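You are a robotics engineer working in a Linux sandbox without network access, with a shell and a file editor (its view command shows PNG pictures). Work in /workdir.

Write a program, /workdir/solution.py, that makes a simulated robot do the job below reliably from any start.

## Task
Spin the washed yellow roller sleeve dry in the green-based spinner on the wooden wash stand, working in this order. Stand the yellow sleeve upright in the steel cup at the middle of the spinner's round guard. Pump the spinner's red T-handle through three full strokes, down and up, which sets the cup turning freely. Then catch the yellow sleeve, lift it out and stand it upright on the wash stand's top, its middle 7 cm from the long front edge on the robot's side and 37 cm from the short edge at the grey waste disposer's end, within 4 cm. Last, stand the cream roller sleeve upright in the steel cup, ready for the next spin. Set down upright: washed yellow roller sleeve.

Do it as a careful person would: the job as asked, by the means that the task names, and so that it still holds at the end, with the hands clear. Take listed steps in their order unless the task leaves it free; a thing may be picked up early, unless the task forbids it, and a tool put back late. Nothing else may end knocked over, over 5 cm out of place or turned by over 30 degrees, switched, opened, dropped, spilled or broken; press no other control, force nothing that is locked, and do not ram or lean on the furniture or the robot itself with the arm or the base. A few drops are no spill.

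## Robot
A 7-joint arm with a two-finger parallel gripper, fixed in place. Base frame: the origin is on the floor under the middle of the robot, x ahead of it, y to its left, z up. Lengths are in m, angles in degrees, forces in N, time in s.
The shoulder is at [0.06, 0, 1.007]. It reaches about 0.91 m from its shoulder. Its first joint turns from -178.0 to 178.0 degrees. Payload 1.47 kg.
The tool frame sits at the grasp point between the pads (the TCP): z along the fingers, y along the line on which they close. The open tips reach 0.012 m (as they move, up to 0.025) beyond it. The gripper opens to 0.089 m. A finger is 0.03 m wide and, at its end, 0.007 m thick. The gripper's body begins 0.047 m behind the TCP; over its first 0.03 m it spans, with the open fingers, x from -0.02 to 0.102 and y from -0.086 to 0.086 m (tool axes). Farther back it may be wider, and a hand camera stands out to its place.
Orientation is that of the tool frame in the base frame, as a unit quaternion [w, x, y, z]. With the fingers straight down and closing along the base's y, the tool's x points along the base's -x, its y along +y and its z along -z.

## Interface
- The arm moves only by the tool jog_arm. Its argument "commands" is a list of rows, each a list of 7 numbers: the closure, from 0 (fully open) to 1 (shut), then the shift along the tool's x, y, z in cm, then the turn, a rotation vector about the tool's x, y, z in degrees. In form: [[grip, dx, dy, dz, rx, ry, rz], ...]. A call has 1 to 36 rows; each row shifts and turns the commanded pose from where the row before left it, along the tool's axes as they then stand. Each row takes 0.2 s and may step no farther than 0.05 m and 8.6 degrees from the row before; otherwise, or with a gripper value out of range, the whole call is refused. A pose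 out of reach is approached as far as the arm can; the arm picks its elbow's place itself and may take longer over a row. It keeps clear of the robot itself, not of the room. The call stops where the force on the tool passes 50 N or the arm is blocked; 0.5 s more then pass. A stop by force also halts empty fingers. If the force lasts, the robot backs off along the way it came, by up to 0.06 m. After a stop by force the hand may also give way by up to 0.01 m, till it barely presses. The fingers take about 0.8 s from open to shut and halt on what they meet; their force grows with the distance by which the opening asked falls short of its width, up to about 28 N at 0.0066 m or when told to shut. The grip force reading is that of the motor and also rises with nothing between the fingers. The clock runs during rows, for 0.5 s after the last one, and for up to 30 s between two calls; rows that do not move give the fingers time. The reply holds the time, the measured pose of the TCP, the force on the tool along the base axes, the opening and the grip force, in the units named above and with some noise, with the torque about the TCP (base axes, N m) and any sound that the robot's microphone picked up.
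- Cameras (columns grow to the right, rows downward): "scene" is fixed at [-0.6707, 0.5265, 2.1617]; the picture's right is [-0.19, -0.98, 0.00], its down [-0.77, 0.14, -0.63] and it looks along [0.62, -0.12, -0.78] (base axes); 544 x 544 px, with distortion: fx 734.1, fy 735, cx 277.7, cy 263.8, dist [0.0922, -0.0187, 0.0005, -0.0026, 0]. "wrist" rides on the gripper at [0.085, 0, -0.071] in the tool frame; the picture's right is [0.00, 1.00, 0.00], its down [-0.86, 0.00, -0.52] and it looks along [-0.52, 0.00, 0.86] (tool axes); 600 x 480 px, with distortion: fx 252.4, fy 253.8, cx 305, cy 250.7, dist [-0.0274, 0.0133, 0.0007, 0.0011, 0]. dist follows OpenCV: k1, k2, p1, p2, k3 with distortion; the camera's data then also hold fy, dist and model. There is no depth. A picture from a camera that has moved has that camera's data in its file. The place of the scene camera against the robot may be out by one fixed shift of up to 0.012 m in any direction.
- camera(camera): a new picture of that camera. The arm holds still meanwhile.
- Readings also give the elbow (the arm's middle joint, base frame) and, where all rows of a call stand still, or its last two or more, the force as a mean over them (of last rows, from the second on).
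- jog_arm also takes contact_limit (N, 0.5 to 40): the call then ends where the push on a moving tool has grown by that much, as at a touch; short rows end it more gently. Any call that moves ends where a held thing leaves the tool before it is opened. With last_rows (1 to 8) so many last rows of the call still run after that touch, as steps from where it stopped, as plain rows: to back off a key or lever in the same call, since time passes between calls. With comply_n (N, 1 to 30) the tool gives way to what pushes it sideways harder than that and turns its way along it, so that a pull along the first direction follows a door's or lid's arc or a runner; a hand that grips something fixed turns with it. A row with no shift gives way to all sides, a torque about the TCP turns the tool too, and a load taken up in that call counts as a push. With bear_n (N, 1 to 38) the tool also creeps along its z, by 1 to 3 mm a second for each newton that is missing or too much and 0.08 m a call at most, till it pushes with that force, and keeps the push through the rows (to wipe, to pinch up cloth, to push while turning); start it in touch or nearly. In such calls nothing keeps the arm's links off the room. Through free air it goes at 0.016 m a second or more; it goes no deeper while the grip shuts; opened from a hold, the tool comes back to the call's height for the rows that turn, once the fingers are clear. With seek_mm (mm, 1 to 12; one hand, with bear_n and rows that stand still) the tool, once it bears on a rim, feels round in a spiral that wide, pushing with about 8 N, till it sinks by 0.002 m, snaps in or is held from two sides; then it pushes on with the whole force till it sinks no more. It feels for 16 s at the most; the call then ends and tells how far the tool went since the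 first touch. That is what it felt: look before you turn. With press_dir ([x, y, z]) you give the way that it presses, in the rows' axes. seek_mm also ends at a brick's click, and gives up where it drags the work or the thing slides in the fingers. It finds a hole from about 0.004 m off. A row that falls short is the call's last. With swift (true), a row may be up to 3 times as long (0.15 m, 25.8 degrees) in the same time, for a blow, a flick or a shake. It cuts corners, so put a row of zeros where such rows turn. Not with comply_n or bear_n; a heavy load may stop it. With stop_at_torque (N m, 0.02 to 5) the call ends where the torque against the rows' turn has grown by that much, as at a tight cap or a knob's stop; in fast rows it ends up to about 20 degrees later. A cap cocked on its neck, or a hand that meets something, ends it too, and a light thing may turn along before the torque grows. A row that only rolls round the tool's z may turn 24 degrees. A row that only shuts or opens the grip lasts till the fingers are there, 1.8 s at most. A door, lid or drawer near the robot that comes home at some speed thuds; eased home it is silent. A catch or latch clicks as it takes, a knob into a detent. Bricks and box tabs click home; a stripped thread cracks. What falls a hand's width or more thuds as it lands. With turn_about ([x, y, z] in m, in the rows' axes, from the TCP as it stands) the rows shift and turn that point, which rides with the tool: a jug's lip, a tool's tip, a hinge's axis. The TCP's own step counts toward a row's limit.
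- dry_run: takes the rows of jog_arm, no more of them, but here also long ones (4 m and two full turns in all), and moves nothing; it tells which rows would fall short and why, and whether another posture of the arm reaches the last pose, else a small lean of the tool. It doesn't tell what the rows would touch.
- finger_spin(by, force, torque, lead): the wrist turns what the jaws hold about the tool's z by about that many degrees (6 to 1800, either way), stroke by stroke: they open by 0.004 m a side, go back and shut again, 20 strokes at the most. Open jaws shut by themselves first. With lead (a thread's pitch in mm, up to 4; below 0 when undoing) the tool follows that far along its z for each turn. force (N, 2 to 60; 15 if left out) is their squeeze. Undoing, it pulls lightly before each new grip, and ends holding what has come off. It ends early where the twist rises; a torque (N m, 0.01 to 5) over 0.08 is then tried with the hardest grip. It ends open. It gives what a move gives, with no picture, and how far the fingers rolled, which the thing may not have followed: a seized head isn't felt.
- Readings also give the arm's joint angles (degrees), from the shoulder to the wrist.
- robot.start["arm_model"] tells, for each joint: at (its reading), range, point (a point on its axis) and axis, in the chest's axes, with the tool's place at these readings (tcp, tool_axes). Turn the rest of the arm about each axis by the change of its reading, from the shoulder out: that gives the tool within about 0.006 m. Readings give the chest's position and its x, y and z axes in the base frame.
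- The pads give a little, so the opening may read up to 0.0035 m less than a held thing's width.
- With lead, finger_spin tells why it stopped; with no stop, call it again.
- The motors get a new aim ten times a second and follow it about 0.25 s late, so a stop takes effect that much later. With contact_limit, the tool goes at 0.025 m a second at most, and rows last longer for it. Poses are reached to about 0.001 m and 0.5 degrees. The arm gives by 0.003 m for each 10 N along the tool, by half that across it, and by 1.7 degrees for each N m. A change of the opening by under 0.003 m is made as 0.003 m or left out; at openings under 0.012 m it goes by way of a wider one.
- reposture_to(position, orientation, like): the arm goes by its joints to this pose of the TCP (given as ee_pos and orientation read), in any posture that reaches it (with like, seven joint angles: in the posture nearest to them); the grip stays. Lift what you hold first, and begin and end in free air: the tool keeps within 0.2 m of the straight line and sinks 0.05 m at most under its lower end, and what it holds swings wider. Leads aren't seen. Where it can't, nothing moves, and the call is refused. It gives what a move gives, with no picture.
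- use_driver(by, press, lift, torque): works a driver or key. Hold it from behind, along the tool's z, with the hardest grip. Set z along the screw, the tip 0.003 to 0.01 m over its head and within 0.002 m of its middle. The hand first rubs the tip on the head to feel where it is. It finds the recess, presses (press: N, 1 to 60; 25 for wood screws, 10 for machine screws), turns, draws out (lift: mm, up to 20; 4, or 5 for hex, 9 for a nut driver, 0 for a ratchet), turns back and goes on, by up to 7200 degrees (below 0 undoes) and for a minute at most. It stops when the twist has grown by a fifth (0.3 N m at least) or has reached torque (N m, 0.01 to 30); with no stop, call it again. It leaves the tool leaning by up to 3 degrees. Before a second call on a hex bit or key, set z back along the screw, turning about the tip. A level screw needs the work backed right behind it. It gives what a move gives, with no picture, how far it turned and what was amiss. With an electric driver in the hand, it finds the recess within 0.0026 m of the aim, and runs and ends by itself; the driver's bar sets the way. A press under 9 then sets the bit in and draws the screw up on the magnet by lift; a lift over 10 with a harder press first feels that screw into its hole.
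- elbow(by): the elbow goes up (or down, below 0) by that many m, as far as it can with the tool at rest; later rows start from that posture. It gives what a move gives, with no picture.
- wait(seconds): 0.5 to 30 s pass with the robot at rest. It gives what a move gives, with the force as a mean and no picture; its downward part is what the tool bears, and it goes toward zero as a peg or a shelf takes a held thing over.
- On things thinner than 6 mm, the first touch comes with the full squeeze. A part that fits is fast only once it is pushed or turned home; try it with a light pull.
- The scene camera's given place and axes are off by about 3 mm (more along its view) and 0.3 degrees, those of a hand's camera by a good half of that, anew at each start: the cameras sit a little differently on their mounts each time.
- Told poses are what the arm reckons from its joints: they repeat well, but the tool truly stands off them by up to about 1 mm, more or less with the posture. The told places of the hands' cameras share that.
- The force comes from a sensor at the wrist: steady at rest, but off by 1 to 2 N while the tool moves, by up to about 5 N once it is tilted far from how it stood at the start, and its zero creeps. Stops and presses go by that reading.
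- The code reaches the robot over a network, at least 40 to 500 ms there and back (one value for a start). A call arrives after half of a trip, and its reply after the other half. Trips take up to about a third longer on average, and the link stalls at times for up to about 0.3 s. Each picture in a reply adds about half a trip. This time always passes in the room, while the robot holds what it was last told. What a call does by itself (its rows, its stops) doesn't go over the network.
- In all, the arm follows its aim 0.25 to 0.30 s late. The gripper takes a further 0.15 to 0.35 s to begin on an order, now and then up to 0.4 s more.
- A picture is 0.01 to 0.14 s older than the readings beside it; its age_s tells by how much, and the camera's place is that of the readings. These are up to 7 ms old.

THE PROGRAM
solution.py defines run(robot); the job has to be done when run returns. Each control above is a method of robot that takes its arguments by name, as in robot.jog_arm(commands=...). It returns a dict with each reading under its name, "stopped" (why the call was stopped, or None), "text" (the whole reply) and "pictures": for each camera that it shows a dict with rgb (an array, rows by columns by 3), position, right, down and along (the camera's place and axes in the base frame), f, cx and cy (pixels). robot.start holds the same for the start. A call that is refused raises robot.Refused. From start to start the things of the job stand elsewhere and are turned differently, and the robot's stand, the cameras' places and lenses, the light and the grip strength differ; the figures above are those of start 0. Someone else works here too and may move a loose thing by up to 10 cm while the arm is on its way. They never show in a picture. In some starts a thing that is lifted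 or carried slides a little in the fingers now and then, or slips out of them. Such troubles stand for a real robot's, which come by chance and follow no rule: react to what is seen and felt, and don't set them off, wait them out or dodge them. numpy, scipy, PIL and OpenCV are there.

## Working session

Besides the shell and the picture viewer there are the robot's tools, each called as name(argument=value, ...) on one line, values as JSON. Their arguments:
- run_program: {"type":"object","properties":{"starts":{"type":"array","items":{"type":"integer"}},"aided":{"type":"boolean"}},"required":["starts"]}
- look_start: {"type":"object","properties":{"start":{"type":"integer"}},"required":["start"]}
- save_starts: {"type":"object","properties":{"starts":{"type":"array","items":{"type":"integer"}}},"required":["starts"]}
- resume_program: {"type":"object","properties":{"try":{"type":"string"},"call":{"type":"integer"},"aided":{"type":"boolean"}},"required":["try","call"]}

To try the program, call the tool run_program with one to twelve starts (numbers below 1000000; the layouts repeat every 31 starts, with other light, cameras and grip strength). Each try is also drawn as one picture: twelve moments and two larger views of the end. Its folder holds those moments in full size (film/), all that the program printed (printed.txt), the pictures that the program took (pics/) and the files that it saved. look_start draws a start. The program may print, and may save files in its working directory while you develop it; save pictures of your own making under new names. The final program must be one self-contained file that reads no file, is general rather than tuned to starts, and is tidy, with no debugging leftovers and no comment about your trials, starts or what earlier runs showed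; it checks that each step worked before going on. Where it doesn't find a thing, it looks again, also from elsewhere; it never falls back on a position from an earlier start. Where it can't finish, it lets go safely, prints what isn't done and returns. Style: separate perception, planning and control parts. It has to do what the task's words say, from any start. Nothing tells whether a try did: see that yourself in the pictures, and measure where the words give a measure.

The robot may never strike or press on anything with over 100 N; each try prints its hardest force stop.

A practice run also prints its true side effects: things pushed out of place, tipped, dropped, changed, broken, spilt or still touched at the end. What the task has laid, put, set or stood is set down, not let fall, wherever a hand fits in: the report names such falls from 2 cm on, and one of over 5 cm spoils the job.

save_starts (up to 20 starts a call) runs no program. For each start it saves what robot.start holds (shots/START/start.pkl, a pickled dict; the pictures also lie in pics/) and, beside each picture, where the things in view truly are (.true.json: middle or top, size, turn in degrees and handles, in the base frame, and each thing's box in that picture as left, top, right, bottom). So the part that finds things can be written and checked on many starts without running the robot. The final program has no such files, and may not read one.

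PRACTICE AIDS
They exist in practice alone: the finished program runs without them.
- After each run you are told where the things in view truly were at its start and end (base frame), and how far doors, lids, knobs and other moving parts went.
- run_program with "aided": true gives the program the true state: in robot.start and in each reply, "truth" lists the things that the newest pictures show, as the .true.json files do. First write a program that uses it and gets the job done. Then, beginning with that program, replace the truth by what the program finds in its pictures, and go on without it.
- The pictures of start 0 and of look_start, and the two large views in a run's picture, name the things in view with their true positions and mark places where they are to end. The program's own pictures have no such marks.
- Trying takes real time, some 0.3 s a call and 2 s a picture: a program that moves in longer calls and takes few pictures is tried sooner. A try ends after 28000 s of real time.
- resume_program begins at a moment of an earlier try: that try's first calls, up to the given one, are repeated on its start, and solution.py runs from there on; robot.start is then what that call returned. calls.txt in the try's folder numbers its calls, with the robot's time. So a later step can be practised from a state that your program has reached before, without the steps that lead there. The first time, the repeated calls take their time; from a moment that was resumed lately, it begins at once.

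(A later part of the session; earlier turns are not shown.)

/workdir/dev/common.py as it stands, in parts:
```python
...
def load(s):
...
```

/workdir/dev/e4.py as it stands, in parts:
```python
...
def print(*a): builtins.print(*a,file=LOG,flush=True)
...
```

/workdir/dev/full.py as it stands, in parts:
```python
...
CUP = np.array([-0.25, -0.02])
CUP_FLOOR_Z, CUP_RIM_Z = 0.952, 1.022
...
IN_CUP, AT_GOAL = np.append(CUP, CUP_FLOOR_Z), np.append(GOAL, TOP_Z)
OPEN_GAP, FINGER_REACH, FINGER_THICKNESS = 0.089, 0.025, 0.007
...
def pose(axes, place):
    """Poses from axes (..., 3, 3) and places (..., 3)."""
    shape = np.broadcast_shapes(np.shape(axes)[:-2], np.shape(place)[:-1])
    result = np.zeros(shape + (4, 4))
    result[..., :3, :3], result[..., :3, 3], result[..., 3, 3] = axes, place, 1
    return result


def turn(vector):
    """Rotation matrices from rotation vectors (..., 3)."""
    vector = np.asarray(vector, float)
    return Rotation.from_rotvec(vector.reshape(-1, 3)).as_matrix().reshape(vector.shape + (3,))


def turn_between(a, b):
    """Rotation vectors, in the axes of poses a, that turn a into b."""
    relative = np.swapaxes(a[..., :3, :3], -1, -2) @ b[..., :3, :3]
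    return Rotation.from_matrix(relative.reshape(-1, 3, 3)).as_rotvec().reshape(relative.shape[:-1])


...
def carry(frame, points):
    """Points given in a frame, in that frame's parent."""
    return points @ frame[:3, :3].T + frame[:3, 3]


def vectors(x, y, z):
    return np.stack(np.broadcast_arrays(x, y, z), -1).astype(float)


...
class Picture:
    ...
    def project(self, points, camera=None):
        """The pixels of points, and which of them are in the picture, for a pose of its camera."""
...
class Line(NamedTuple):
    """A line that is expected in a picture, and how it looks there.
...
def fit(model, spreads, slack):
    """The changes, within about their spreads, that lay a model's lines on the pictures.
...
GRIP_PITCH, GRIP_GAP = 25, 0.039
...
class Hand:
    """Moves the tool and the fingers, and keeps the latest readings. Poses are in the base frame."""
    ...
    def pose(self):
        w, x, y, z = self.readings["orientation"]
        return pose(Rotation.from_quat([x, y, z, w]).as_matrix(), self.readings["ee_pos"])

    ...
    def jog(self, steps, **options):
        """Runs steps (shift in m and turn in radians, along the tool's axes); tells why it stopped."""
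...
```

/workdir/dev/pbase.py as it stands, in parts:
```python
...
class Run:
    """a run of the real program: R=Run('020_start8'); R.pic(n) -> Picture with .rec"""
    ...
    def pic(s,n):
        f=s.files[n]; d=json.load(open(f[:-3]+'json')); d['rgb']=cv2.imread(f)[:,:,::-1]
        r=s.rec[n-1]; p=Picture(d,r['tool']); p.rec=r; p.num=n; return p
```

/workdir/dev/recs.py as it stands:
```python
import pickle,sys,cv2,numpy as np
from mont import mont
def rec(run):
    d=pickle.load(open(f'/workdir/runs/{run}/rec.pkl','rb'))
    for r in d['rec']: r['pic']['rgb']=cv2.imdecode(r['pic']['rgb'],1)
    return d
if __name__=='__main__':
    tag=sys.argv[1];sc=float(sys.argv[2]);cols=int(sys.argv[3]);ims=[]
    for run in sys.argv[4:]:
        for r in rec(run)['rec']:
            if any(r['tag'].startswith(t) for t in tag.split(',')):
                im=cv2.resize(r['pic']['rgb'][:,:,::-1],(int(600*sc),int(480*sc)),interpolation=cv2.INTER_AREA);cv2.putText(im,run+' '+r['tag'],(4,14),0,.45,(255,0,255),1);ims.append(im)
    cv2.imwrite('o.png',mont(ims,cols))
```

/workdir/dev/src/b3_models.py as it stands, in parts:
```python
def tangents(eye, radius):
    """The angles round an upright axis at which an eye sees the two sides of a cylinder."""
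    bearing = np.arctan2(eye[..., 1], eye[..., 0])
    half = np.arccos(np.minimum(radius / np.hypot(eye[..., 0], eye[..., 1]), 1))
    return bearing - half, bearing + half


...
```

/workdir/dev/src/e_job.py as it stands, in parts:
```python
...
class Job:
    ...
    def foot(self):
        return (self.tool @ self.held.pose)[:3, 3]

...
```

```bash
cd /workdir/dev; cat > z8.py <<'E'
from pbase import *
import common
R=Run('022_start45');d,th,Rm,c=common.load(45)
print({k:v.get('centre',v.get('top')) for k,v in th.items()})
TS=pose(Rm,c);print('true cup',carry(TS,IN_CUP))
for n in range(14,36):
    r=R.rec[n-1];T=np.linalg.inv(TS)@r['tool'];g,p=r['held']
    S0=T@g; S=T@p
    # offsets in the gripped sleeve's axes, from the true cup
    print(n,'foot(gripped)',(S0[:3,:3].T@(S0[:3,3]-IN_CUP)*1e3)[:2].round(1),'foot(est)',(S0[:3,:3].T@(S[:3,3]-IN_CUP)*1e3)[:2].round(1),'roll',np.degrees(np.arcsin(T[2,1])).round(2))
for n in (36,):
    pass
r=R.rec[-1];print(np.linalg.inv(TS)@r['stand'])
E
python z8.py
```

```text
{'washed roller sleeve': [0.27, -0.457, 1.014], 'roller spinner cup': [0.544, -0.389, 0.952], 'roller spinner plunger': [0.438, -0.495, 1.122], 'wash stand top': [0.382, -0.58, 0.9], 'roller sleeve': [0.424, -0.305, 1.014]}
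true cup [ 0.545 -0.389  0.952]
14 foot(gripped) [  0.1 -11.4] foot(est) [ 0.1 -4.1] roll -0.23
15 foot(gripped) [  0.1 -11. ] foot(est) [ 0.1 -3.2] roll -0.14
16 foot(gripped) [  1.4 -11.5] foot(est) [ 1.4 -4.6] roll -0.28
17 foot(gripped) [ 0.3 -4. ] foot(est) [0.3 0.8] roll -0.13
18 foot(gripped) [-2.1 -8.5] foot(est) [-2.1 -1.8] roll -0.08
19 foot(gripped) [ 0.1 -4.1] foot(est) [0.1 1.2] roll -0.61
20 foot(gripped) [ 2.2 -7.8] foot(est) [ 2.2 -2.6] roll -0.04
21 foot(gripped) [ 3.  -3.5] foot(est) [3.  0.7] roll -0.05
22 foot(gripped) [ 1.1 -8.6] foot(est) [ 1.1 -2.9] roll -0.22
23 foot(gripped) [ 1.1 -8.2] foot(est) [ 1.1 -3.7] roll -0.22
24 foot(gripped) [-0.4  1.6] foot(est) [-0.4  3.7] roll -0.07
25 foot(gripped) [-0.8 -7.9] foot(est) [-0.8 -3.5] roll -0.3
26 foot(gripped) [-2.2  1.6] foot(est) [-2.2  3.6] roll -0.11
27 foot(gripped) [ 2.7 -3.8] foot(est) [ 2.7 -1.2] roll -0.07
28 foot(gripped) [6.1 2.9] foot(est) [6.1 3.6] roll -0.73
29 foot(gripped) [-2.8 -7. ] foot(est) [-2.8 -4.8] roll -0.04
30 foot(gripped) [-3.   0.6] foot(est) [-3.   3.4] roll 0.01
31 foot(gripped) [ 4.4 -4.9] foot(est) [ 4.4 -3.9] roll -0.55
32 foot(gripped) [4.4 1.6] foot(est) [4.4 3.4] roll -0.47
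33 foot(gripped) [ 0.7 -3.6] foot(est) [ 0.7 -3.2] roll -0.19
34 foot(gripped) [3.9 9.3] foot(est) [3.9 8.1] roll -0.81
35 foot(gripped) [-3.4 -1.6] foot(est) [-3.4 -0.1] roll -0.39
[[ 1.    -0.     0.     0.001]
 [ 0.     1.     0.    -0.   ]
 [ 0.     0.     1.     0.   ]
 [ 0.     0.     0.     1.   ]]
```

```bash
cd /workdir/dev; cat > z9.py <<'E'
from pbase import *
R=Run(sys.argv[1]);ims=[]
for n in map(int,sys.argv[2].split(',')):
    p=R.pic(n);im=p.rgb[:,:,::-1]
    im=np.clip(255*(im/255)**0.7,0,255).astype(np.uint8)[::-1,::-1][:,215:385].copy()
    im=cv2.resize(im,None,fx=2,fy=2,interpolation=cv2.INTER_CUBIC)
    for x in range(20,340,40): im[::8,x]=(255,0,255)
    cv2.putText(im,str(n),(5,22),0,0.7,(0,255,255),2);ims.append(im)
cv2.imwrite('o.png',np.hstack(ims))
E
python z9.py 022_start45 7,10,14,25,35
```

```text
(no output)
```

View /workdir/dev/o.png

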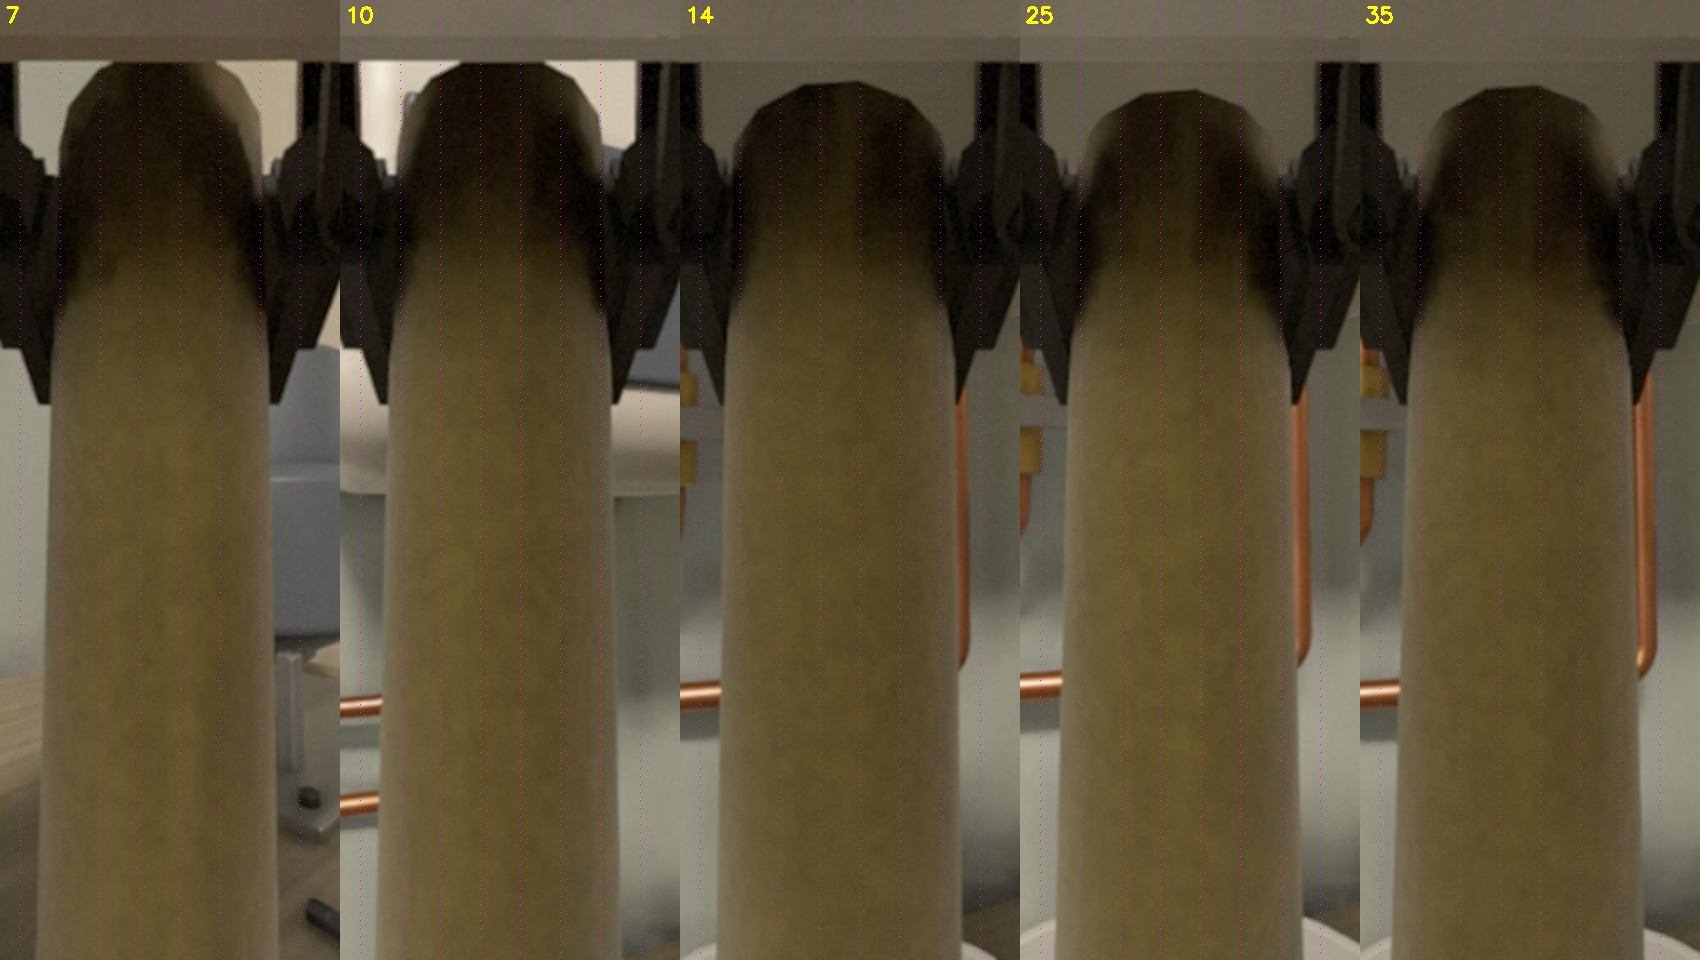

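```bash
cd /workdir/dev; cat > z10.py <<'E'
from pbase import *
import common,re
for dname in sorted(glob.glob('/workdir/runs/02[12]*')):
    name=os.path.basename(dname);R=Run(name);s=int(name.split('start')[1])
    lines=open(dname+'/log.txt').read().split('\n');out=[];miss=None
    for l in lines:
        if '> feel_for_cup' in l: miss=0
        if miss is not None and 'jog 8 stop: row' in l: miss+=1
        if '= follow' in l: f=l
        if miss is not None and '= lower' in l:
            p=np.array(re.search(r'foot \[(.*?)\]',l).group(1).split(),float)
            n=int(re.search(r'pic(\d+)',f).group(1));r=R.rec[n-1];S=np.linalg.inv(r['stand'])@r['tool']@r['held'][0]
            out.append(f"m{miss} {(S[:3,:3].T@(p-IN_CUP)*1e3).round(1)} {' '.join(f.split()[7:13])}");miss=None
    print(name,' | '.join(out))
E
python z10.py
```

```text
021_start124 m0 [-0.8  0.4  0.9] slide -0.2 tilt 0.7 dfoot 1.3 | m0 [-1.  -0.9  0.4] slide 1.1 tilt 0.5 dfoot -0.7
021_start126 m1 [ 0.9 -3.3 -0.1] slide -4.3 tilt 0.7 dfoot 2.3 | m0 [-0.5  0.3 -0.5] slide -0.1 tilt 0.2 dfoot 0.3
021_start127 m0 [ 0.9 -0.4 -1. ] slide -6.4 tilt 2.2 dfoot 6.4 | m0 [-0.4 -0.8 -0.5] slide -0.2 tilt 0.1 dfoot -0.6
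021_start128 m0 [-1.  -0.9 -0.4] slide -0.1 tilt -0.1 dfoot -0.4 | m0 [-0.2 -0.5 -0.1] slide -0.0 tilt 0.2 dfoot 0.7
021_start129 m0 [0.2 0.4 0.3] slide 0.2 tilt 0.6 dfoot 1.7 | m0 [-0.1  0.5  0.1] slide 0.2 tilt 0.6 dfoot 1.6
021_start130 m2 [-0.1  1.4  1. ] slide 0.5 tilt 1.5 dfoot 3.8 | m0 [ 0.1  0.3 -0.5] slide -0.1 tilt -0.1 dfoot 0.0
021_start131 m0 [-1.3  0.9 -0.3] slide 0.1 tilt 0.2 dfoot 0.5 | m0 [-1.3  0.3  0.9] slide 0.4 tilt 0.8 dfoot 1.7
021_start136 m0 [ 0.6  0.4 -0.1] slide -0.0 tilt 0.1 dfoot 0.1 | m0 [-2.4 -0.3  0.6] slide -1.0 tilt 0.7 dfoot 1.3
021_start14 
021_start146 m0 [-1.5 -0.7  0.5] slide 0.2 tilt 0.5 dfoot 1.2 | m0 [-1.1 -0.6 -0.7] slide -0.1 tilt -0.0 dfoot 0.0
021_start15 m3 [-4.  -1.1  0.4] slide 0.3 tilt 0.8 dfoot 1.9 | m1 [ 0.1 -1.9  0. ] slide -2.7 tilt 0.4 dfoot 1.6
021_start96 
022_start132 m0 [-1.8  1.1 -0.2] slide -0.6 tilt 0.2 dfoot 0.6 | m0 [-1.  -0.1  0.1] slide 0.1 tilt 0.2 dfoot 0.5
022_start133 m0 [-0.6 -0.6 -0.1] slide -1.2 tilt 0.3 dfoot 0.4 | m1 [-1.5 -3.9 -0.4] slide -0.4 tilt -0.0 dfoot 0.0
022_start134 m0 [-0.3  0.1  0.1] slide -0.1 tilt -0.1 dfoot -0.2 | m0 [0.2 1.  0.6] slide 0.3 tilt 0.9 dfoot 2.2
022_start135 m0 [ 0.3 -0.5  0.8] slide 0.5 tilt 1.0 dfoot 2.6 | m0 [ 0.7 -1.   0. ] slide -1.0 tilt 0.0 dfoot -0.1
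022_start137 m0 [-0.6 -0.  -0.1] slide 0.2 tilt 0.5 dfoot 1.4 | m0 [1.  0.8 0.2] slide 0.1 tilt 0.3 dfoot 0.8
022_start14 m0 [-0.7 -0.6 -0.3] slide -0.4 tilt -1.2 dfoot -3.0 | m0 [0.3 1.3 0.5] slide 0.3 tilt 0.7 dfoot 1.6
022_start140 m0 [ 0.2 -0.5  0.5] slide 0.3 tilt 0.8 dfoot 1.8 | m0 [1.3 0.6 0. ] slide 0.4 tilt 0.8 dfoot 2.0
022_start141 m0 [-0.   0.6 -0.3] slide -0.6 tilt -0.0 dfoot -0.5 | m0 [-0.4  0.1  0. ] slide 0.0 tilt -0.3 dfoot -1.1
022_start142 
022_start143 m0 [-1.1  0.1  0.5] slide 0.3 tilt 0.6 dfoot 1.6 | m0 [-0.6 -0.2  0.1] slide -0.0 tilt -0.0 dfoot 0.1
022_start45 m21 [4.1 0.7 4.8] slide -3.1 tilt -0.7 dfoot -0.2 | m0 [ 0.9 -1.9  0.9] slide -1.0 tilt 0.6 dfoot 1.1
022_start96 m28 [ 2.  -7.7 -0.7] slide -15.0 tilt 2.6 dfoot -3.7 | m0 [1.3 1.2 0.2] slide -0.0 tilt 0.0 dfoot 0.1
```

```bash
cd /workdir/dev; cat > z11.py <<'E'
from pbase import *
import common,re
def outline(pic,mount,S,half,zs):
    eye=carry(np.linalg.inv(S),mount[:3,3]);sc=np.array([half/0.03,1,1])
    a,b=tangents(eye/sc,0.03)
    return [Line(pic,*pic.project(carry(S,vectors(0.03*np.cos(t),0.03*np.sin(t),zs)*sc),mount),'edge') for t in (a,b)]
def silfit(pic,mount,S0,h=0.15):
    zs=np.linspace(h-0.07,h+0.015,18)
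    def P(c): return S0@pose(turn([c[0],c[1],0]),[c[2],0,h])@pose(np.eye(3),[0,0,-h])
    c,counts=fit(lambda c:outline(pic,mount,P(c),0.0215+c[3],zs),np.array([0.05,0.03,0.002,0.002]),10)
    return c,counts,(np.linalg.inv(S0)@P(c))[:3,3]
if __name__=='__main__':
  for dname in sorted(glob.glob('/workdir/runs/02[12]*')):
    name=os.path.basename(dname);R=Run(name);s=int(name.split('start')[1])
    lines=open(dname+'/log.txt').read().split('\n');out=[];miss=None
    for l in lines:
        if '> feel_for_cup' in l: miss=0
        if miss is not None and 'jog 8 stop: row' in l: miss+=1
        if '= follow' in l: f=l
        if miss is not None and '= lower' in l:
            p=np.array(re.search(r'foot \[(.*?)\]',l).group(1).split(),float)
            n=int(re.search(r'pic(\d+)',f).group(1));r=R.rec[n-1];S=np.linalg.inv(r['stand'])@r['tool']@r['held'][0]
            c,k,ft=silfit(R.pic(n),r['mount'],r['held'][0])
            out.append(f"m{miss} {(S[:3,:3].T@(p-IN_CUP)*1e3).round(1)[:2]} tex tilt {f.split()[10]} sil tilt {np.degrees(c[0]):.1f} dx {ft[0]*1e3:.1f} w {21.5+c[3]*1e3:.1f} {k[:,1].sum()}/{k[:,0].sum()}");miss=None
    print(name[4:],' | '.join(out))
E
python z11.py
```

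```text
start124 m0 [-0.8  0.4] tex tilt 0.7 sil tilt 0.0 dx -0.7 w 21.4 34/34 | m0 [-1.  -0.9] tex tilt 0.5 sil tilt 0.3 dx 0.0 w 20.3 34/34
start126 m1 [ 0.9 -3.3] tex tilt 0.7 sil tilt -1.4 dx -0.9 w 23.4 30/34 | m0 [-0.5  0.3] tex tilt 0.2 sil tilt 0.0 dx 0.3 w 21.1 34/34
start127 m0 [ 0.9 -0.4] tex tilt 2.2 sil tilt 0.8 dx -1.4 w 23.0 29/34 | m0 [-0.4 -0.8] tex tilt 0.1 sil tilt 0.3 dx 0.5 w 20.2 34/34
start128 m0 [-1.  -0.9] tex tilt -0.1 sil tilt 0.4 dx 0.3 w 20.9 32/34 | m0 [-0.2 -0.5] tex tilt 0.2 sil tilt -0.1 dx -0.5 w 20.0 34/34
start129 m0 [0.2 0.4] tex tilt 0.6 sil tilt -0.4 dx 0.3 w 20.3 32/34 | m0 [-0.1  0.5] tex tilt 0.6 sil tilt -0.0 dx -0.3 w 19.8 34/34
start130 m2 [-0.1  1.4] tex tilt 1.5 sil tilt 0.6 dx -0.3 w 20.4 33/34 | m0 [0.1 0.3] tex tilt -0.1 sil tilt 0.6 dx -1.3 w 20.8 34/34
start131 m0 [-1.3  0.9] tex tilt 0.2 sil tilt -0.1 dx 0.8 w 23.0 33/34 | m0 [-1.3  0.3] tex tilt 0.8 sil tilt 0.1 dx 1.4 w 21.8 32/34
start136 m0 [0.6 0.4] tex tilt 0.1 sil tilt 0.2 dx -0.1 w 22.7 34/34 | m0 [-2.4 -0.3] tex tilt 0.7 sil tilt 0.2 dx 0.1 w 19.9 34/34
start14 
start146 m0 [-1.5 -0.7] tex tilt 0.5 sil tilt -0.1 dx -1.3 w 21.6 31/34 | m0 [-1.1 -0.6] tex tilt -0.0 sil tilt 0.0 dx 0.1 w 22.1 34/34
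start15 m3 [-4.  -1.1] tex tilt 0.8 sil tilt -0.1 dx -1.2 w 21.5 34/34 | m1 [ 0.1 -1.9] tex tilt 0.4 sil tilt 0.8 dx -0.5 w 22.8 34/34
start96 
start132 m0 [-1.8  1.1] tex tilt 0.2 sil tilt 0.0 dx -0.6 w 21.2 33/34 | m0 [-1.  -0.1] tex tilt 0.2 sil tilt -0.3 dx 0.3 w 19.7 33/34
start133 m0 [-0.6 -0.6] tex tilt 0.3 sil tilt -0.8 dx 0.3 w 22.0 31/34 | m1 [-1.5 -3.9] tex tilt -0.0 sil tilt 0.2 dx -0.8 w 20.3 34/34
start134 m0 [-0.3  0.1] tex tilt -0.1 sil tilt -0.5 dx -0.7 w 21.2 34/34 | m0 [0.2 1. ] tex tilt 0.9 sil tilt 0.1 dx -0.4 w 20.5 33/34
start135 m0 [ 0.3 -0.5] tex tilt 1.0 sil tilt -0.0 dx -0.5 w 21.2 34/34 | m0 [ 0.7 -1. ] tex tilt 0.0 sil tilt -0.1 dx 0.4 w 22.4 34/34
start137 m0 [-0.6 -0. ] tex tilt 0.5 sil tilt -1.9 dx 0.7 w 22.2 34/34 | m0 [1.  0.8] tex tilt 0.3 sil tilt -0.6 dx -0.2 w 20.0 34/34
start14 m0 [-0.7 -0.6] tex tilt -1.2 sil tilt 0.4 dx -0.3 w 21.9 34/34 | m0 [0.3 1.3] tex tilt 0.7 sil tilt -0.0 dx -0.1 w 19.8 34/34
start140 m0 [ 0.2 -0.5] tex tilt 0.8 sil tilt -0.3 dx 0.6 w 21.5 34/34 | m0 [1.3 0.6] tex tilt 0.8 sil tilt -0.0 dx 0.3 w 21.6 34/34
start141 m0 [-0.   0.6] tex tilt -0.0 sil tilt -0.4 dx -0.7 w 20.1 33/34 | m0 [-0.4  0.1] tex tilt -0.3 sil tilt -0.2 dx -0.9 w 20.5 34/34
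start142 
start143 m0 [-1.1  0.1] tex tilt 0.6 sil tilt -0.2 dx -0.4 w 20.3 33/34 | m0 [-0.6 -0.2] tex tilt -0.0 sil tilt -0.0 dx -0.8 w 20.1 34/34
start45 m21 [4.1 0.7] tex tilt -0.7 sil tilt 0.5 dx -0.3 w 22.7 33/34 | m0 [ 0.9 -1.9] tex tilt 0.6 sil tilt 0.1 dx -0.6 w 20.0 34/34
start96 m28 [ 2.  -7.7] tex tilt 2.6 sil tilt 5.7 dx 0.4 w 26.6 34/34 | m0 [1.3 1.2] tex tilt 0.0 sil tilt -0.1 dx -0.9 w 20.3 34/34
```

```bash
cd /workdir/dev; cat > z12.py <<'E'
from z11 import *
R=Run(sys.argv[1]);a,b=int(sys.argv[2]),int(sys.argv[3]);g=R.rec[a]['held'][0]
for n in range(a,b+1):
    r=R.rec[n-1];c,k,ft=silfit(R.pic(n),r['mount'],g)
    h=R.rec[n]['held'];s=''
    if h is not None:
        D=np.linalg.inv(g)@h[1];s='tex tilt %.1f shift %.1f slide %.1f foot %.1f'%(np.degrees(turn_between(g,h[1]))[0],carry(D,np.array([0,0,.145]))[1]*1e3,(carry(D,np.array([0,0,.145]))[2]-.145)*1e3,D[1,3]*1e3)
    print(n,f"sil tilt {np.degrees(c[0]):.1f} dx {ft[0]*1e3:.1f} w {21.5+c[3]*1e3:.2f} {k[:,1].sum()}",s)
E
python z12.py 022_start45 7 35; echo; python z12.py 022_start96 7 18; echo; python z12.py 021_start15 7 17
```

```text
7 sil tilt -0.5 dx 0.1 w 21.76 34 tex tilt 0.0 shift 0.0 slide 0.0 foot 0.0
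8 sil tilt -0.4 dx 0.2 w 21.71 34 tex tilt 0.5 shift 0.2 slide 0.1 foot 1.5
9 sil tilt -0.4 dx 0.4 w 22.14 34 tex tilt 0.3 shift 0.1 slide -0.8 foot 0.8
10 sil tilt 0.8 dx 0.2 w 22.28 33 tex tilt 0.1 shift 0.2 slide -0.8 foot 0.5
11 sil tilt 0.1 dx 1.2 w 22.26 34 tex tilt 2.5 shift 0.7 slide -6.0 foot 7.0
12 sil tilt 2.0 dx 0.4 w 22.73 33 tex tilt 3.1 shift 0.3 slide -5.7 foot 8.1
13 sil tilt 1.6 dx 0.8 w 22.69 33 tex tilt 2.6 shift 0.7 slide -6.0 foot 7.3
14 sil tilt 2.1 dx 0.6 w 22.80 33 tex tilt 2.9 shift 0.6 slide -5.9 foot 7.8
15 sil tilt 1.8 dx 0.6 w 22.73 32 tex tilt 2.5 shift 0.6 slide -5.9 foot 6.9
16 sil tilt 0.7 dx 0.6 w 22.06 32 tex tilt 0.6 shift 3.3 slide -5.0 foot 4.8
17 sil tilt 0.7 dx 0.9 w 22.03 34 tex tilt 1.4 shift 3.3 slide -4.6 foot 6.8
18 sil tilt 0.5 dx 0.9 w 22.03 34 tex tilt 0.8 shift 3.3 slide -4.7 foot 5.3
19 sil tilt 1.4 dx 0.6 w 22.25 33 tex tilt 0.7 shift 3.5 slide -4.7 foot 5.2
20 sil tilt 0.4 dx 0.8 w 22.13 33 tex tilt 0.4 shift 3.1 slide -4.5 foot 4.2
21 sil tilt 0.6 dx 0.8 w 22.11 34 tex tilt 1.1 shift 3.1 slide -4.3 foot 5.8
22 sil tilt 0.0 dx 0.8 w 22.05 33 tex tilt 0.5 shift 3.1 slide -4.4 foot 4.4
23 sil tilt -0.2 dx 0.8 w 22.08 34 tex tilt -0.3 shift 2.9 slide -4.5 foot 2.1
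24 sil tilt -0.0 dx 0.8 w 22.12 34 tex tilt 0.6 shift 2.8 slide -4.1 foot 4.4
25 sil tilt -0.5 dx 0.7 w 22.18 33 tex tilt -0.2 shift 2.6 slide -4.0 foot 2.1
26 sil tilt 0.3 dx 0.5 w 22.34 33 tex tilt 0.1 shift 2.4 slide -3.9 foot 2.7
27 sil tilt -0.3 dx 0.4 w 22.31 34 tex tilt -0.6 shift 2.3 slide -4.0 foot 0.8
28 sil tilt -0.3 dx 0.6 w 22.30 34 tex tilt 0.0 shift 2.2 slide -3.7 foot 2.2
29 sil tilt -0.7 dx 0.6 w 22.25 33 tex tilt 0.2 shift 2.2 slide -3.4 foot 2.8
30 sil tilt 0.6 dx 0.1 w 22.55 33 tex tilt -0.4 shift 2.2 slide -3.6 foot 1.0
31 sil tilt -0.6 dx 0.4 w 22.34 34 tex tilt -0.1 shift 2.0 slide -3.3 foot 1.7
32 sil tilt -0.5 dx 0.3 w 22.34 34 tex tilt -0.7 shift 2.2 slide -3.6 foot 0.4
33 sil tilt -0.6 dx 0.3 w 22.40 34 tex tilt -1.3 shift 2.0 slide -3.6 foot -1.2
34 sil tilt -1.0 dx 0.3 w 22.31 33 tex tilt -0.1 shift 1.8 slide -3.1 foot 1.5
35 sil tilt 0.5 dx -0.3 w 22.71 33 

7 sil tilt 2.0 dx -1.6 w 20.10 31 tex tilt 0.0 shift 0.0 slide -0.0 foot 0.0
8 sil tilt -0.7 dx -0.2 w 20.75 33 tex tilt -0.1 shift -0.6 slide 0.2 foot -0.8
9 sil tilt 1.1 dx -1.7 w 22.01 34 tex tilt 1.2 shift -1.8 slide -0.9 foot 1.3
10 sil tilt 0.4 dx -1.2 w 21.68 34 tex tilt 0.0 shift -1.1 slide -1.5 foot -1.0
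11 sil tilt -0.2 dx -0.8 w 21.74 34 tex tilt -0.8 shift -1.0 slide -1.8 foot -2.9
12 sil tilt 0.1 dx -0.9 w 21.81 34 tex tilt -0.4 shift -0.9 slide -1.7 foot -1.9
13 sil tilt -0.3 dx -0.8 w 21.73 33 tex tilt 0.2 shift -1.1 slide -1.4 foot -0.5
14 sil tilt 5.5 dx 0.8 w 26.76 33 tex tilt 1.8 shift -9.9 slide -15.5 foot -5.4
15 sil tilt 5.4 dx 0.8 w 26.60 33 tex tilt 3.2 shift -10.8 slide -14.6 foot -2.8
16 sil tilt 0.9 dx 2.5 w 25.19 25 tex tilt 3.1 shift -10.8 slide -14.6 foot -3.1
17 sil tilt 5.7 dx 0.8 w 26.61 34 tex tilt 3.3 shift -10.9 slide -14.5 foot -2.5
18 sil tilt 0.6 dx 2.8 w 25.06 24 tex tilt 3.4 shift -10.9 slide -14.5 foot -2.2
Traceback (most recent call last):
  File "/workdir/dev/z12.py", line 2, in <module>
    R=Run(sys.argv[1]);a,b=int(sys.argv[2]),int(sys.argv[3]);g=R.rec[a]['held'][0]
                                                               ~~~~~~~~~~~~~~~~^^^
TypeError: 'NoneType' object is not subscriptable
```

```bash
cd /workdir/dev
python - <<'E'
from pbase import *
R=Run('022_start45');r=R.rec[14]
code=f'''
STAND=np.array({r['stand'].tolist()})
HELD=np.array({r['held'][1].tolist()})
def run(robot):
    log=open('log.txt','w');h=Hand(robot);h.closure=1-GRIP_GAP/OPEN_GAP
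    def S(): return np.linalg.inv(STAND)@h.pose@HELD
    A=S()[:3,:3].copy()
    def rep(tag):
        s=S();T=np.linalg.inv(STAND)@h.pose
        print(tag,'foot',(A.T@(s[:3,3]-[*CUP,CUP_RIM_Z])*1e3).round(1),'tcp',(A.T@(T[:3,3]-[*CUP,CUP_RIM_Z])*1e3).round(1),'tilt',np.degrees(A.T@s[:3,2])[:2].round(2),h.readings['force'],(h.readings.get('stopped') or '')[:30],file=log,flush=True)
    R0=h.pose[:3,:3].copy()
    def tr(v,n=1,z=1,**k):
        d=R0.T@STAND[:3,:3]@A@np.array(v,float)*1e-3
        return h.jog([np.append(d/n,[0,0,0])]*n+[np.zeros(6)]*z,**k)
    h.jog(np.zeros((1,6)));rep('start')
    for v in [(0,3,0),(0,3,0),(0,-3,0),(0,-3,0),(0,1,0),(0,1,0),(0,1,0),(3,0,0),(-3,0,0),(-3,0,0),(1,0,0),(1,0,0),(1,0,0),(0,0,-5),(0,0,-5),(0,0,5),(0,0,-5),(0,0,5)]:
        tr(v);rep(str(v))
    cur=np.zeros(2)
    for y in (0,-2,2,-4,4):
        for x in (0,2,4,6,-2,-4):
            d=np.array([x,y])-cur;cur=cur+d
            tr([*d,0]);rep(f'at {{x}} {{y}}')
            z0=h.pose[2,3]
            st=tr([0,0,-20],10,0,contact_limit=1.5);rep('   MISS' if st else '   IN')
            tr([0,0,(z0-h.pose[2,3])*1e3],2);rep('   up')
'''
open('/workdir/solution.py','w').write(open('full.py').read()+code)
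E
sed -n 26,31p ../runs/022_start45/calls.txt
```

```text
26 38.3 s jog_arm
27 38.4 s camera
28 40.4 s jog_arm
29 40.4 s camera
30 42.2 s jog_arm
31 43.2 s jog_arm
```

resume_program(try="022_start45", call=28)

```text
start 45: the program ran to its end; ended at 184 s after 109 calls; force stops 0; side effects: wet sleeve is still touched; picture: runs/023_start45/film.png
truly, at the start (base frame, m): washed roller sleeve middle [0.27, -0.457, 1.014], turned 38.0 degrees; roller spinner cup top [0.544, -0.389, 0.952], turned -135.0 degrees; roller spinner plunger middle [0.438, -0.495, 1.122], slid to -0.0 (shut 0.0, open 0.08); wash stand top top [0.382, -0.58, 0.9], turned -135.0 degrees; roller sleeve middle [0.424, -0.305, 1.014], turned -85.0 degrees
truly, at the end (base frame, m): washed roller sleeve middle [0.55, -0.391, 1.139], turned 55.0 degrees; roller spinner cup top [0.544, -0.389, 0.952], turned -145.0 degrees; roller spinner plunger middle [0.438, -0.495, 1.122], slid to -0.0 (shut 0.0, open 0.08); wash stand top top [0.382, -0.58, 0.9], turned -135.0 degrees; roller sleeve middle [0.424, -0.305, 1.014], turned -85.0 degrees; water heater inlet valve middle [0.653, -0.503, 1.23], turned to 90.0 degrees (shut 90.0, open 0.0); water heater thermostat middle [0.52, -0.35, 1.405], turned to 0.0 degrees (shut 0.0, open 160.0); water heater switch middle [0.404, -0.475, 1.415], turned to -7.0 degrees (shut -7.0, open 7.0); roller spinner spindle middle [0.544, -0.389, 0.97], turned to -10.1 degrees (shut 0.0, open 360.0)
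truly, parts that move: roller spinner plunger slides from 0 (shut) to 80 (open) mm: -0 at the start, -0 to -0 on the way, -0 at the end; water heater thermostat turns from 0 (shut) to 160 (open) degrees: 0 at the start, 0 to 0 on the way, 0 at the end; water heater switch turns from -7 (shut) to 7 (open) degrees: -7 at the start, -7 to -7 on the way, -7 at the end; water heater inlet valve turns from 90 (shut) to 0 (open) degrees: 90 at the start, 90 to 90 on the way, 90 at the end; roller spinner spindle turns from 0 (shut) to 360 (open) degrees: 0 at the start, -10.3 to 0.1 on the way, -10.1 at the end; waste disposer reset button slides from 0 (shut) to 3 (open) mm: -0 at the start, -0 to -0 on the way, -0 at the end; waste disposer shaft turns from 0 (shut) to 360 (open) degrees: 0 at the start, 0 to 0 on the way, 0 at the end; waste disposer switch turns from -7 (shut) to 7 (open) degrees: -7 at the start, -7 to -7 on the way, -7 at the end
```

```bash
cd /workdir; cat runs/023_start45/log.txt | cut -c1-130
```

```text
start foot [-1.   0.1 16.1] tcp [ -1.2  -3.5 218.4] tilt [-0.  0.] [0.1, 0.1, -0.1] 
(0, 3, 0) foot [-1.1  3.4 16. ] tcp [ -1.6  -0.  218.3] tilt [-0.09  0.06] [0.0, 0.0, -0.2] 
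(0, 3, 0) foot [-0.6  5.7 15.8] tcp [ -1.1   2.3 218.1] tilt [-0.09  0.06] [0.0, 0.0, -0.4] 
(0, -3, 0) foot [-1.3  3.8 16.6] tcp [-1.500e+00  1.000e-01  2.189e+02] tilt [-0.  0.] [0.2, 0.0, -0.5] 
(0, -3, 0) foot [-0.9  0.5 16.6] tcp [ -1.1  -3.1 218.9] tilt [-0.  0.] [0.2, 0.0, -0.2] 
(0, 1, 0) foot [-0.7  1.4 16.6] tcp [ -0.9  -2.3 218.9] tilt [-0.  0.] [0.2, 0.0, -0.2] 
(0, 1, 0) foot [-0.5  2.5 16.5] tcp [ -0.7  -1.1 218.8] tilt [-0.  0.] [0.2, -0.1, -0.4] 
(0, 1, 0) foot [-1.   3.4 16.4] tcp [ -1.5   0.  218.7] tilt [-0.09  0.06] [0.3, -0.1, -0.2] 
(3, 0, 0) foot [ 1.9  3.1 16.1] tcp [  1.7  -0.5 218.4] tilt [-0.  0.] [0.0, 0.0, -0.4] 
(-3, 0, 0) foot [-1.1  2.9 16. ] tcp [ -1.7  -0.5 218.3] tilt [-0.09  0.06] [-0.2, 0.0, -0.1] 
(-3, 0, 0) foot [-3.9  2.6 16.5] tcp [ -4.1  -1.  218.8] tilt [-0.  0.] [0.0, -0.1, -0.3] 
(1, 0, 0) foot [-3.6  3.6 16.2] tcp [ -3.8  -0.  218.5] tilt [-0.  0.] [0.2, -0.1, -0.3] 
(1, 0, 0) foot [-2.1  3.4 16.1] tcp [-2.300e+00 -2.000e-01  2.184e+02] tilt [-0.  0.] [0.1, -0.1, -0.5] 
(1, 0, 0) foot [-1.3  3.1 16.2] tcp [ -1.5  -0.5 218.5] tilt [-0.  0.] [0.0, 0.0, -0.4] 
(0, 0, -5) foot [-1.   3.2 11.8] tcp [-1.500e+00 -2.000e-01  2.141e+02] tilt [-0.09  0.06] [0.0, -0.2, -0.5] 
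(0, 0, -5) foot [-1.   3.   6.4] tcp [ -1.5  -0.4 208.7] tilt [-0.09  0.06] [0.0, -0.3, -0.2] 
(0, 0, 5) foot [-0.8  3.1 10.9] tcp [ -1.3  -0.3 213.2] tilt [-0.09  0.06] [-0.1, -0.1, -0.2] 
(0, 0, -5) foot [-1.1  3.2  6.4] tcp [-1.600e+00 -2.000e-01  2.087e+02] tilt [-0.09  0.06] [0.0, 0.2, -0.2] 
(0, 0, 5) foot [-1.   2.6 11.6] tcp [ -1.2  -1.  213.9] tilt [-0.  0.] [-0.1, -0.2, -0.4] 
at 0 0 foot [-0.9  2.8 11.4] tcp [ -1.1  -0.9 213.7] tilt [-0.  0.] [0.0, -0.2, -0.2] 
   MISS foot [-0.8  2.9  4.1] tcp [ -1.   -0.7 206.4] tilt [-0.  0.] [-0.1, 0.0, 0.5] stopped in row 6: the force on
   up foot [-0.8  3.2 11.7] tcp [ -1.1  -0.5 214. ] tilt [-0.03 -0.02] [0.0, -0.2, -0.4] 
at 2 0 foot [ 1.   2.5 11.3] tcp [  0.8  -1.2 213.6] tilt [-0.  0.] [0.1, 0.0, -0.3] 
   MISS foot [1.2 2.3 4.3] tcp [  0.7  -1.1 206.6] tilt [-0.09  0.06] [0.0, -0.1, 0.7] stopped in row 6: the force on
   up foot [ 1.2  2.6 11.3] tcp [  0.7  -0.8 213.6] tilt [-0.09  0.06] [0.2, -0.1, -0.6] 
at 4 0 foot [ 3.2  3.4 11. ] tcp [ 3.000e+00 -2.000e-01  2.133e+02] tilt [-0.  0.] [0.0, 0.2, -0.4] 
   MISS foot [3.2 3.1 4.1] tcp [  3.   -0.6 206.4] tilt [-0.  0.] [0.0, 0.2, 0.0] stopped in row 6: the force on
   up foot [ 2.4  2.7 11.1] tcp [  2.1  -1.  213.4] tilt [-0.03 -0.02] [-0.1, -0.3, -0.5] 
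at 6 0 foot [ 4.7  3.3 10.6] tcp [  4.5  -0.4 212.9] tilt [-0.  0.] [0.2, -0.2, -0.4] 
   MISS foot [4.9 2.8 4.4] tcp [  4.7  -0.8 206.7] tilt [-0.  0.] [0.3, 0.1, 0.5] stopped in row 6: the force on
   up foot [ 5.6  1.9 10.2] tcp [  5.   -1.5 212.5] tilt [-0.09  0.06] [0.3, 0.1, -0.5] 
at -2 0 foot [-3.   2.3 10.8] tcp [ -3.1  -1.3 213.1] tilt [-0.  0.] [0.0, 0.0, -0.2] 
   MISS foot [-3.   2.3  3.8] tcp [ -3.4  -1.5 206.1] tilt [-0.08 -0.05] [0.1, 0.3, 0.8] stopped in row 5: the force on
   up foot [-2.6  2.3 11.5] tcp [ -3.   -1.4 213.8] tilt [-0.03 -0.02] [0.2, 0.1, -0.6] 
at -4 0 foot [-4.7  2.8 11.3] tcp [ -5.   -0.9 213.6] tilt [-0.03 -0.02] [0.2, -0.1, -0.4] 
   MISS foot [-4.9  2.2  4.3] tcp [ -5.6  -1.3 206.6] tilt [-0.14  0.03] [0.0, 0.1, 0.4] stopped in row 6: the force on
   up foot [-4.7  2.1 11.4] tcp [ -5.3  -1.3 213.7] tilt [-0.09  0.06] [0.0, 0.1, -0.6] 
at 0 -2 foot [-0.8 -0.1 11.3] tcp [ -1.3  -3.5 213.6] tilt [-0.09  0.06] [0.2, 0.0, -0.5] 
   MISS foot [-0.6 -0.1  3.6] tcp [ -0.8  -3.7 205.9] tilt [-0.  0.] [0.2, 0.0, 0.8] stopped in row 6: the force on
   up foot [-0.9 -0.6 11. ] tcp [ -1.4  -4.  213.3] tilt [-0.09  0.06] [0.1, -0.2, -0.2] 
at 2 -2 foot [ 0.9  0.  11.9] tcp [  0.8  -3.6 214.2] tilt [-0.  0.] [0.2, 0.0, -0.3] 
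   MISS foot [ 1.7 -0.3  3.6] tcp [  1.2  -3.7 205.9] tilt [-0.09  0.06] [-0.3, 0.4, 0.5] stopped in row 6: the force on
   up foot [ 0.8  0.5 12. ] tcp [  0.5  -3.2 214.3] tilt [-0.03 -0.02] [0.1, -0.1, -0.2] 
at 4 -2 foot [ 3.3  0.2 11.8] tcp [  2.8  -3.2 214.1] tilt [-0.09  0.06] [0.1, -0.1, -0.6] 
   MISS foot [ 2.8 -0.1  3.8] tcp [  2.6  -3.7 206.1] tilt [-0.  0.] [0.1, 0.0, 0.6] stopped in row 6: the force on
   up foot [ 3.1 -0.4 11.7] tcp [  2.5  -3.8 214. ] tilt [-0.09  0.06] [-0.1, 0.1, -0.3] 
at 6 -2 foot [ 5.  -0.8 11.8] tcp [  4.8  -4.4 214.1] tilt [-0.  0.] [0.0, 0.0, -0.2] 
   MISS foot [ 5.1 -0.7  3.7] tcp [  4.6  -4.1 206. ] tilt [-0.09  0.06] [0.0, -0.1, 0.7] stopped in row 6: the force on
   up foot [ 5.  -0.5 12.2] tcp [  4.8  -4.2 214.5] tilt [-0.  0.] [0.1, 0.3, -0.4] 
at -2 -2 foot [-2.1 -0.7 12. ] tcp [ -2.5  -4.2 214.3] tilt [-0.05  0.01] [0.1, 0.0, -0.6] 
   MISS foot [-2.9 -0.7  3.5] tcp [ -3.1  -4.3 205.8] tilt [-0.  0.] [0.3, 0.1, 0.3] stopped in row 7: the force on
   up foot [-3.1 -1.2 12. ] tcp [ -3.6  -4.6 214.3] tilt [-0.09  0.06] [-0.1, -0.2, -0.3] 
at -4 -2 foot [-4.  -1.  11.7] tcp [ -4.5  -4.4 214. ] tilt [-0.09  0.06] [0.0, -0.1, -0.3] 
   MISS foot [-4.1 -0.7  3.5] tcp [ -4.8  -4.2 205.8] tilt [-0.14  0.03] [0.2, -0.1, 0.1] stopped in row 7: the force on
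   up foot [-4.5 -0.9 11.7] tcp [ -5.   -4.3 214. ] tilt [-0.09  0.06] [0.1, 0.1, -0.3] 
at 0 2 foot [-0.5  2.9 11.4] tcp [ -1.   -0.5 213.7] tilt [-0.09  0.06] [0.2, -0.2, -0.6] 
   MISS foot [-0.4  2.7  3.7] tcp [ -0.9  -0.7 206. ] tilt [-0.09  0.06] [0.1, -0.2, 0.8] stopped in row 6: the force on
   up foot [-0.5  2.9 11.1] tcp [ -1.   -0.5 213.4] tilt [-0.09  0.06] [0.1, -0.2, -0.5] 
at 2 2 foot [ 0.8  2.9 10.7] tcp [  0.6  -0.8 213. ] tilt [-0.  0.] [0.0, -0.3, -0.4] 
   MISS foot [1.  2.7 3.4] tcp [  0.5  -0.7 205.7] tilt [-0.09  0.06] [0.3, -0.1, 0.3] stopped in row 6: the force on
   up foot [ 1.   2.9 10.7] tcp [  0.6  -0.8 213. ] tilt [-0.03 -0.02] [0.1, 0.0, -0.3] 
at 4 2 foot [ 2.8  2.4 10.4] tcp [  2.6  -1.3 212.7] tilt [-0.  0.] [0.1, 0.0, -0.3] 
   MISS foot [3.1 2.5 3.5] tcp [  2.6  -0.9 205.8] tilt [-0.09  0.06] [0.3, -0.2, 0.4] stopped in row 6: the force on
   up foot [ 2.9  2.5 10.5] tcp [  2.7  -1.2 212.8] tilt [-0.  0.] [-0.1, 0.3, -0.6] 
at 6 2 foot [ 5.1  3.  10.3] tcp [  4.9  -0.6 212.6] tilt [-0.  0.] [0.3, 0.2, -0.5] 
   MISS foot [4.9 2.8 3.6] tcp [  4.7  -0.8 205.9] tilt [-0.  0.] [0.2, 0.1, 0.2] stopped in row 6: the force on
   up foot [ 5.2  2.6 10.6] tcp [  4.9  -1.1 212.9] tilt [-0.03 -0.02] [-0.1, -0.2, -0.7] 
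at -2 2 foot [-2.6  2.1 11.3] tcp [ -2.8  -1.5 213.6] tilt [-0.  0.] [0.1, -0.1, -0.5] 
   MISS foot [-2.9  2.1  3.5] tcp [ -3.3  -1.5 205.8] tilt [-0.05  0.01] [0.0, 0.1, 0.3] stopped in row 6: the force on
   up foot [-2.2  2.3 11. ] tcp [ -2.6  -1.2 213.3] tilt [-0.05  0.01] [0.2, -0.2, -0.7] 
at -4 2 foot [-4.4  2.  11.6] tcp [ -4.8  -1.6 213.9] tilt [-0.05  0.01] [0.1, -0.2, -0.5] 
   MISS foot [-4.9  2.3  3.8] tcp [ -5.1  -1.6 206.1] tilt [-0.   -0.07] [0.1, 0.0, 0.7] stopped in row 6: the force on
   up foot [-4.7  2.4 11.4] tcp [ -5.1  -1.2 213.7] tilt [-0.05  0.01] [0.0, -0.2, -0.4] 
at 0 -4 foot [-0.4 -4.2 11. ] tcp [ -0.8  -7.7 213.3] tilt [-0.05  0.01] [0.1, -0.1, -0.4] 
   IN foot [-1.3 -5.  -8.9] tcp [ -1.8  -8.8 193.4] tilt [-0.08 -0.05] [0.2, -0.3, -0.5] 
   up foot [-0.7 -4.4 11.9] tcp [ -1.1  -8.1 214.2] tilt [-0.03 -0.02] [0.0, -0.2, -0.5] 
at 2 -4 foot [ 1.3 -4.9 11.3] tcp [  1.1  -8.5 213.6] tilt [-0.  0.] [0.2, -0.2, -0.5] 
   IN foot [ 1.8 -4.9 -8.9] tcp [  1.2  -8.5 193.4] tilt [-0.14  0.03] [0.3, 0.0, -0.4] 
   up foot [ 1.2 -4.6 11.9] tcp [  1.   -8.2 214.2] tilt [-0.  0.] [0.0, 0.0, -0.5] 
at 4 -4 foot [ 3.2 -5.5 11.1] tcp [  3.   -9.1 213.4] tilt [-0.  0.] [0.1, -0.2, -0.5] 
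   IN foot [ 3.4 -5.3 -8.5] tcp [  2.9  -8.7 193.8] tilt [-0.09  0.06] [0.1, -0.2, -0.2] 
   up foot [ 3.7 -5.9 10.3] tcp [  3.2  -9.3 212.6] tilt [-0.09  0.06] [0.3, 0.2, -0.6] 
at 6 -4 foot [ 5.3 -5.1 10.9] tcp [  5.1  -8.7 213.2] tilt [-0.  0.] [0.1, 0.0, -0.3] 
   IN foot [ 5.9 -5.7 -9.5] tcp [  5.4  -9.1 192.8] tilt [-0.09  0.06] [0.1, 0.0, -0.3] 
   up foot [ 4.9 -5.7 10.7] tcp [  4.7  -9.3 213. ] tilt [-0.  0.] [0.2, 0.1, -0.2] 
at -2 -4 foot [-2.1 -6.3 11.3] tcp [ -2.6  -9.7 213.6] tilt [-0.09  0.06] [0.1, -0.4, -0.4] 
   IN foot [-2.6 -7.1 -9.2] tcp [ -3.3 -10.6 193.1] tilt [-0.14  0.03] [0.1, -0.3, -0.4] 
   up foot [-2.7 -6.3 11.5] tcp [ -3.1  -9.8 213.8] tilt [-0.05  0.01] [0.3, -0.2, -0.6] 
at -4 -4 foot [-4.8 -6.5 11.3] tcp [ -5.2 -10.1 213.6] tilt [-0.05  0.01] [0.1, -0.4, -0.3] 
   IN foot [-4.3 -6.5 -8.8] tcp [ -4.8  -9.9 193.5] tilt [-0.09  0.06] [0.2, -0.2, -0.2] 
   up foot [-4.3 -7.6 11.9] tcp [ -4.8 -11.  214.2] tilt [-0.09  0.06] [0.2, -0.2, -0.6] 
at 0 4 foot [-1.1  0.9 11.5] tcp [ -1.6  -2.5 213.8] tilt [-0.09  0.06] [0.2, -0.1, -0.6] 
   MISS foot [-0.8  0.6  7.4] tcp [ -1.   -3.  209.7] tilt [-0.  0.] [0.1, -0.2, 0.5] stopped in row 4: the force on
   up foot [-1.   1.3 11.2] tcp [ -1.3  -2.4 213.5] tilt [-0.03 -0.02] [0.1, -0.2, -0.5] 
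at 2 4 foot [ 0.7  0.6 10.7] tcp [  0.5  -3.  213. ] tilt [-0.  0.] [0.1, -0.1, -0.6] 
   MISS foot [1.3 0.7 7.4] tcp [  0.8  -2.7 209.7] tilt [-0.09  0.06] [0.0, -0.2, -0.1] stopped in row 4: the force on
   up foot [ 1.6  0.9 11.2] tcp [  1.1  -2.5 213.5] tilt [-0.09  0.06] [0.2, 0.0, -0.5] 
at 4 4 foot [ 2.9  0.8 10.7] tcp [  2.7  -2.9 213. ] tilt [-0.  0.] [0.1, 0.0, -0.4] 
   MISS foot [2.6 0.6 7.3] tcp [  2.4  -3.1 209.6] tilt [-0.  0.] [0.4, -0.1, 0.4] stopped in row 4: the force on
   up foot [ 3.2  0.8 11.1] tcp [  3.   -2.9 213.4] tilt [-0.  0.] [0.3, -0.3, -0.5] 
at 6 4 foot [ 5.4  0.2 10.9] tcp [  4.9  -3.2 213.2] tilt [-0.09  0.06] [0.0, -0.3, -0.5] 
   MISS foot [4.5 0.2 7.3] tcp [  4.3  -3.4 209.6] tilt [-0.  0.] [0.3, -0.1, 0.3] stopped in row 4: the force on
   up foot [ 5.8  0.5 11.2] tcp [  5.3  -2.9 213.5] tilt [-0.09  0.06] [0.1, -0.1, -0.4] 
at -2 4 foot [-2.8  0.7 10.9] tcp [ -3.3  -2.7 213.2] tilt [-0.09  0.06] [-0.2, -0.1, -0.3] 
   MISS foot [-2.5  0.7  7.2] tcp [ -3.   -2.7 209.5] tilt [-0.09  0.06] [0.1, 0.0, 0.2] stopped in row 4: the force on
   up foot [-2.7  1.1 11.4] tcp [ -2.9  -2.6 213.7] tilt [-0.  0.] [0.0, -0.2, -0.5] 
at -4 4 foot [-4.9  0.7 11.3] tcp [ -5.1  -2.9 213.6] tilt [-0.  0.] [0.1, -0.1, -0.5] 
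   MISS foot [-4.7  0.1  7.3] tcp [ -5.2  -3.3 209.6] tilt [-0.09  0.06] [0.1, 0.1, 0.3] stopped in row 4: the force on
   up foot [-4.5  0.8 11.2] tcp [ -4.7  -2.8 213.5] tilt [-0.  0.] [0.0, -0.2, -0.5] 
```

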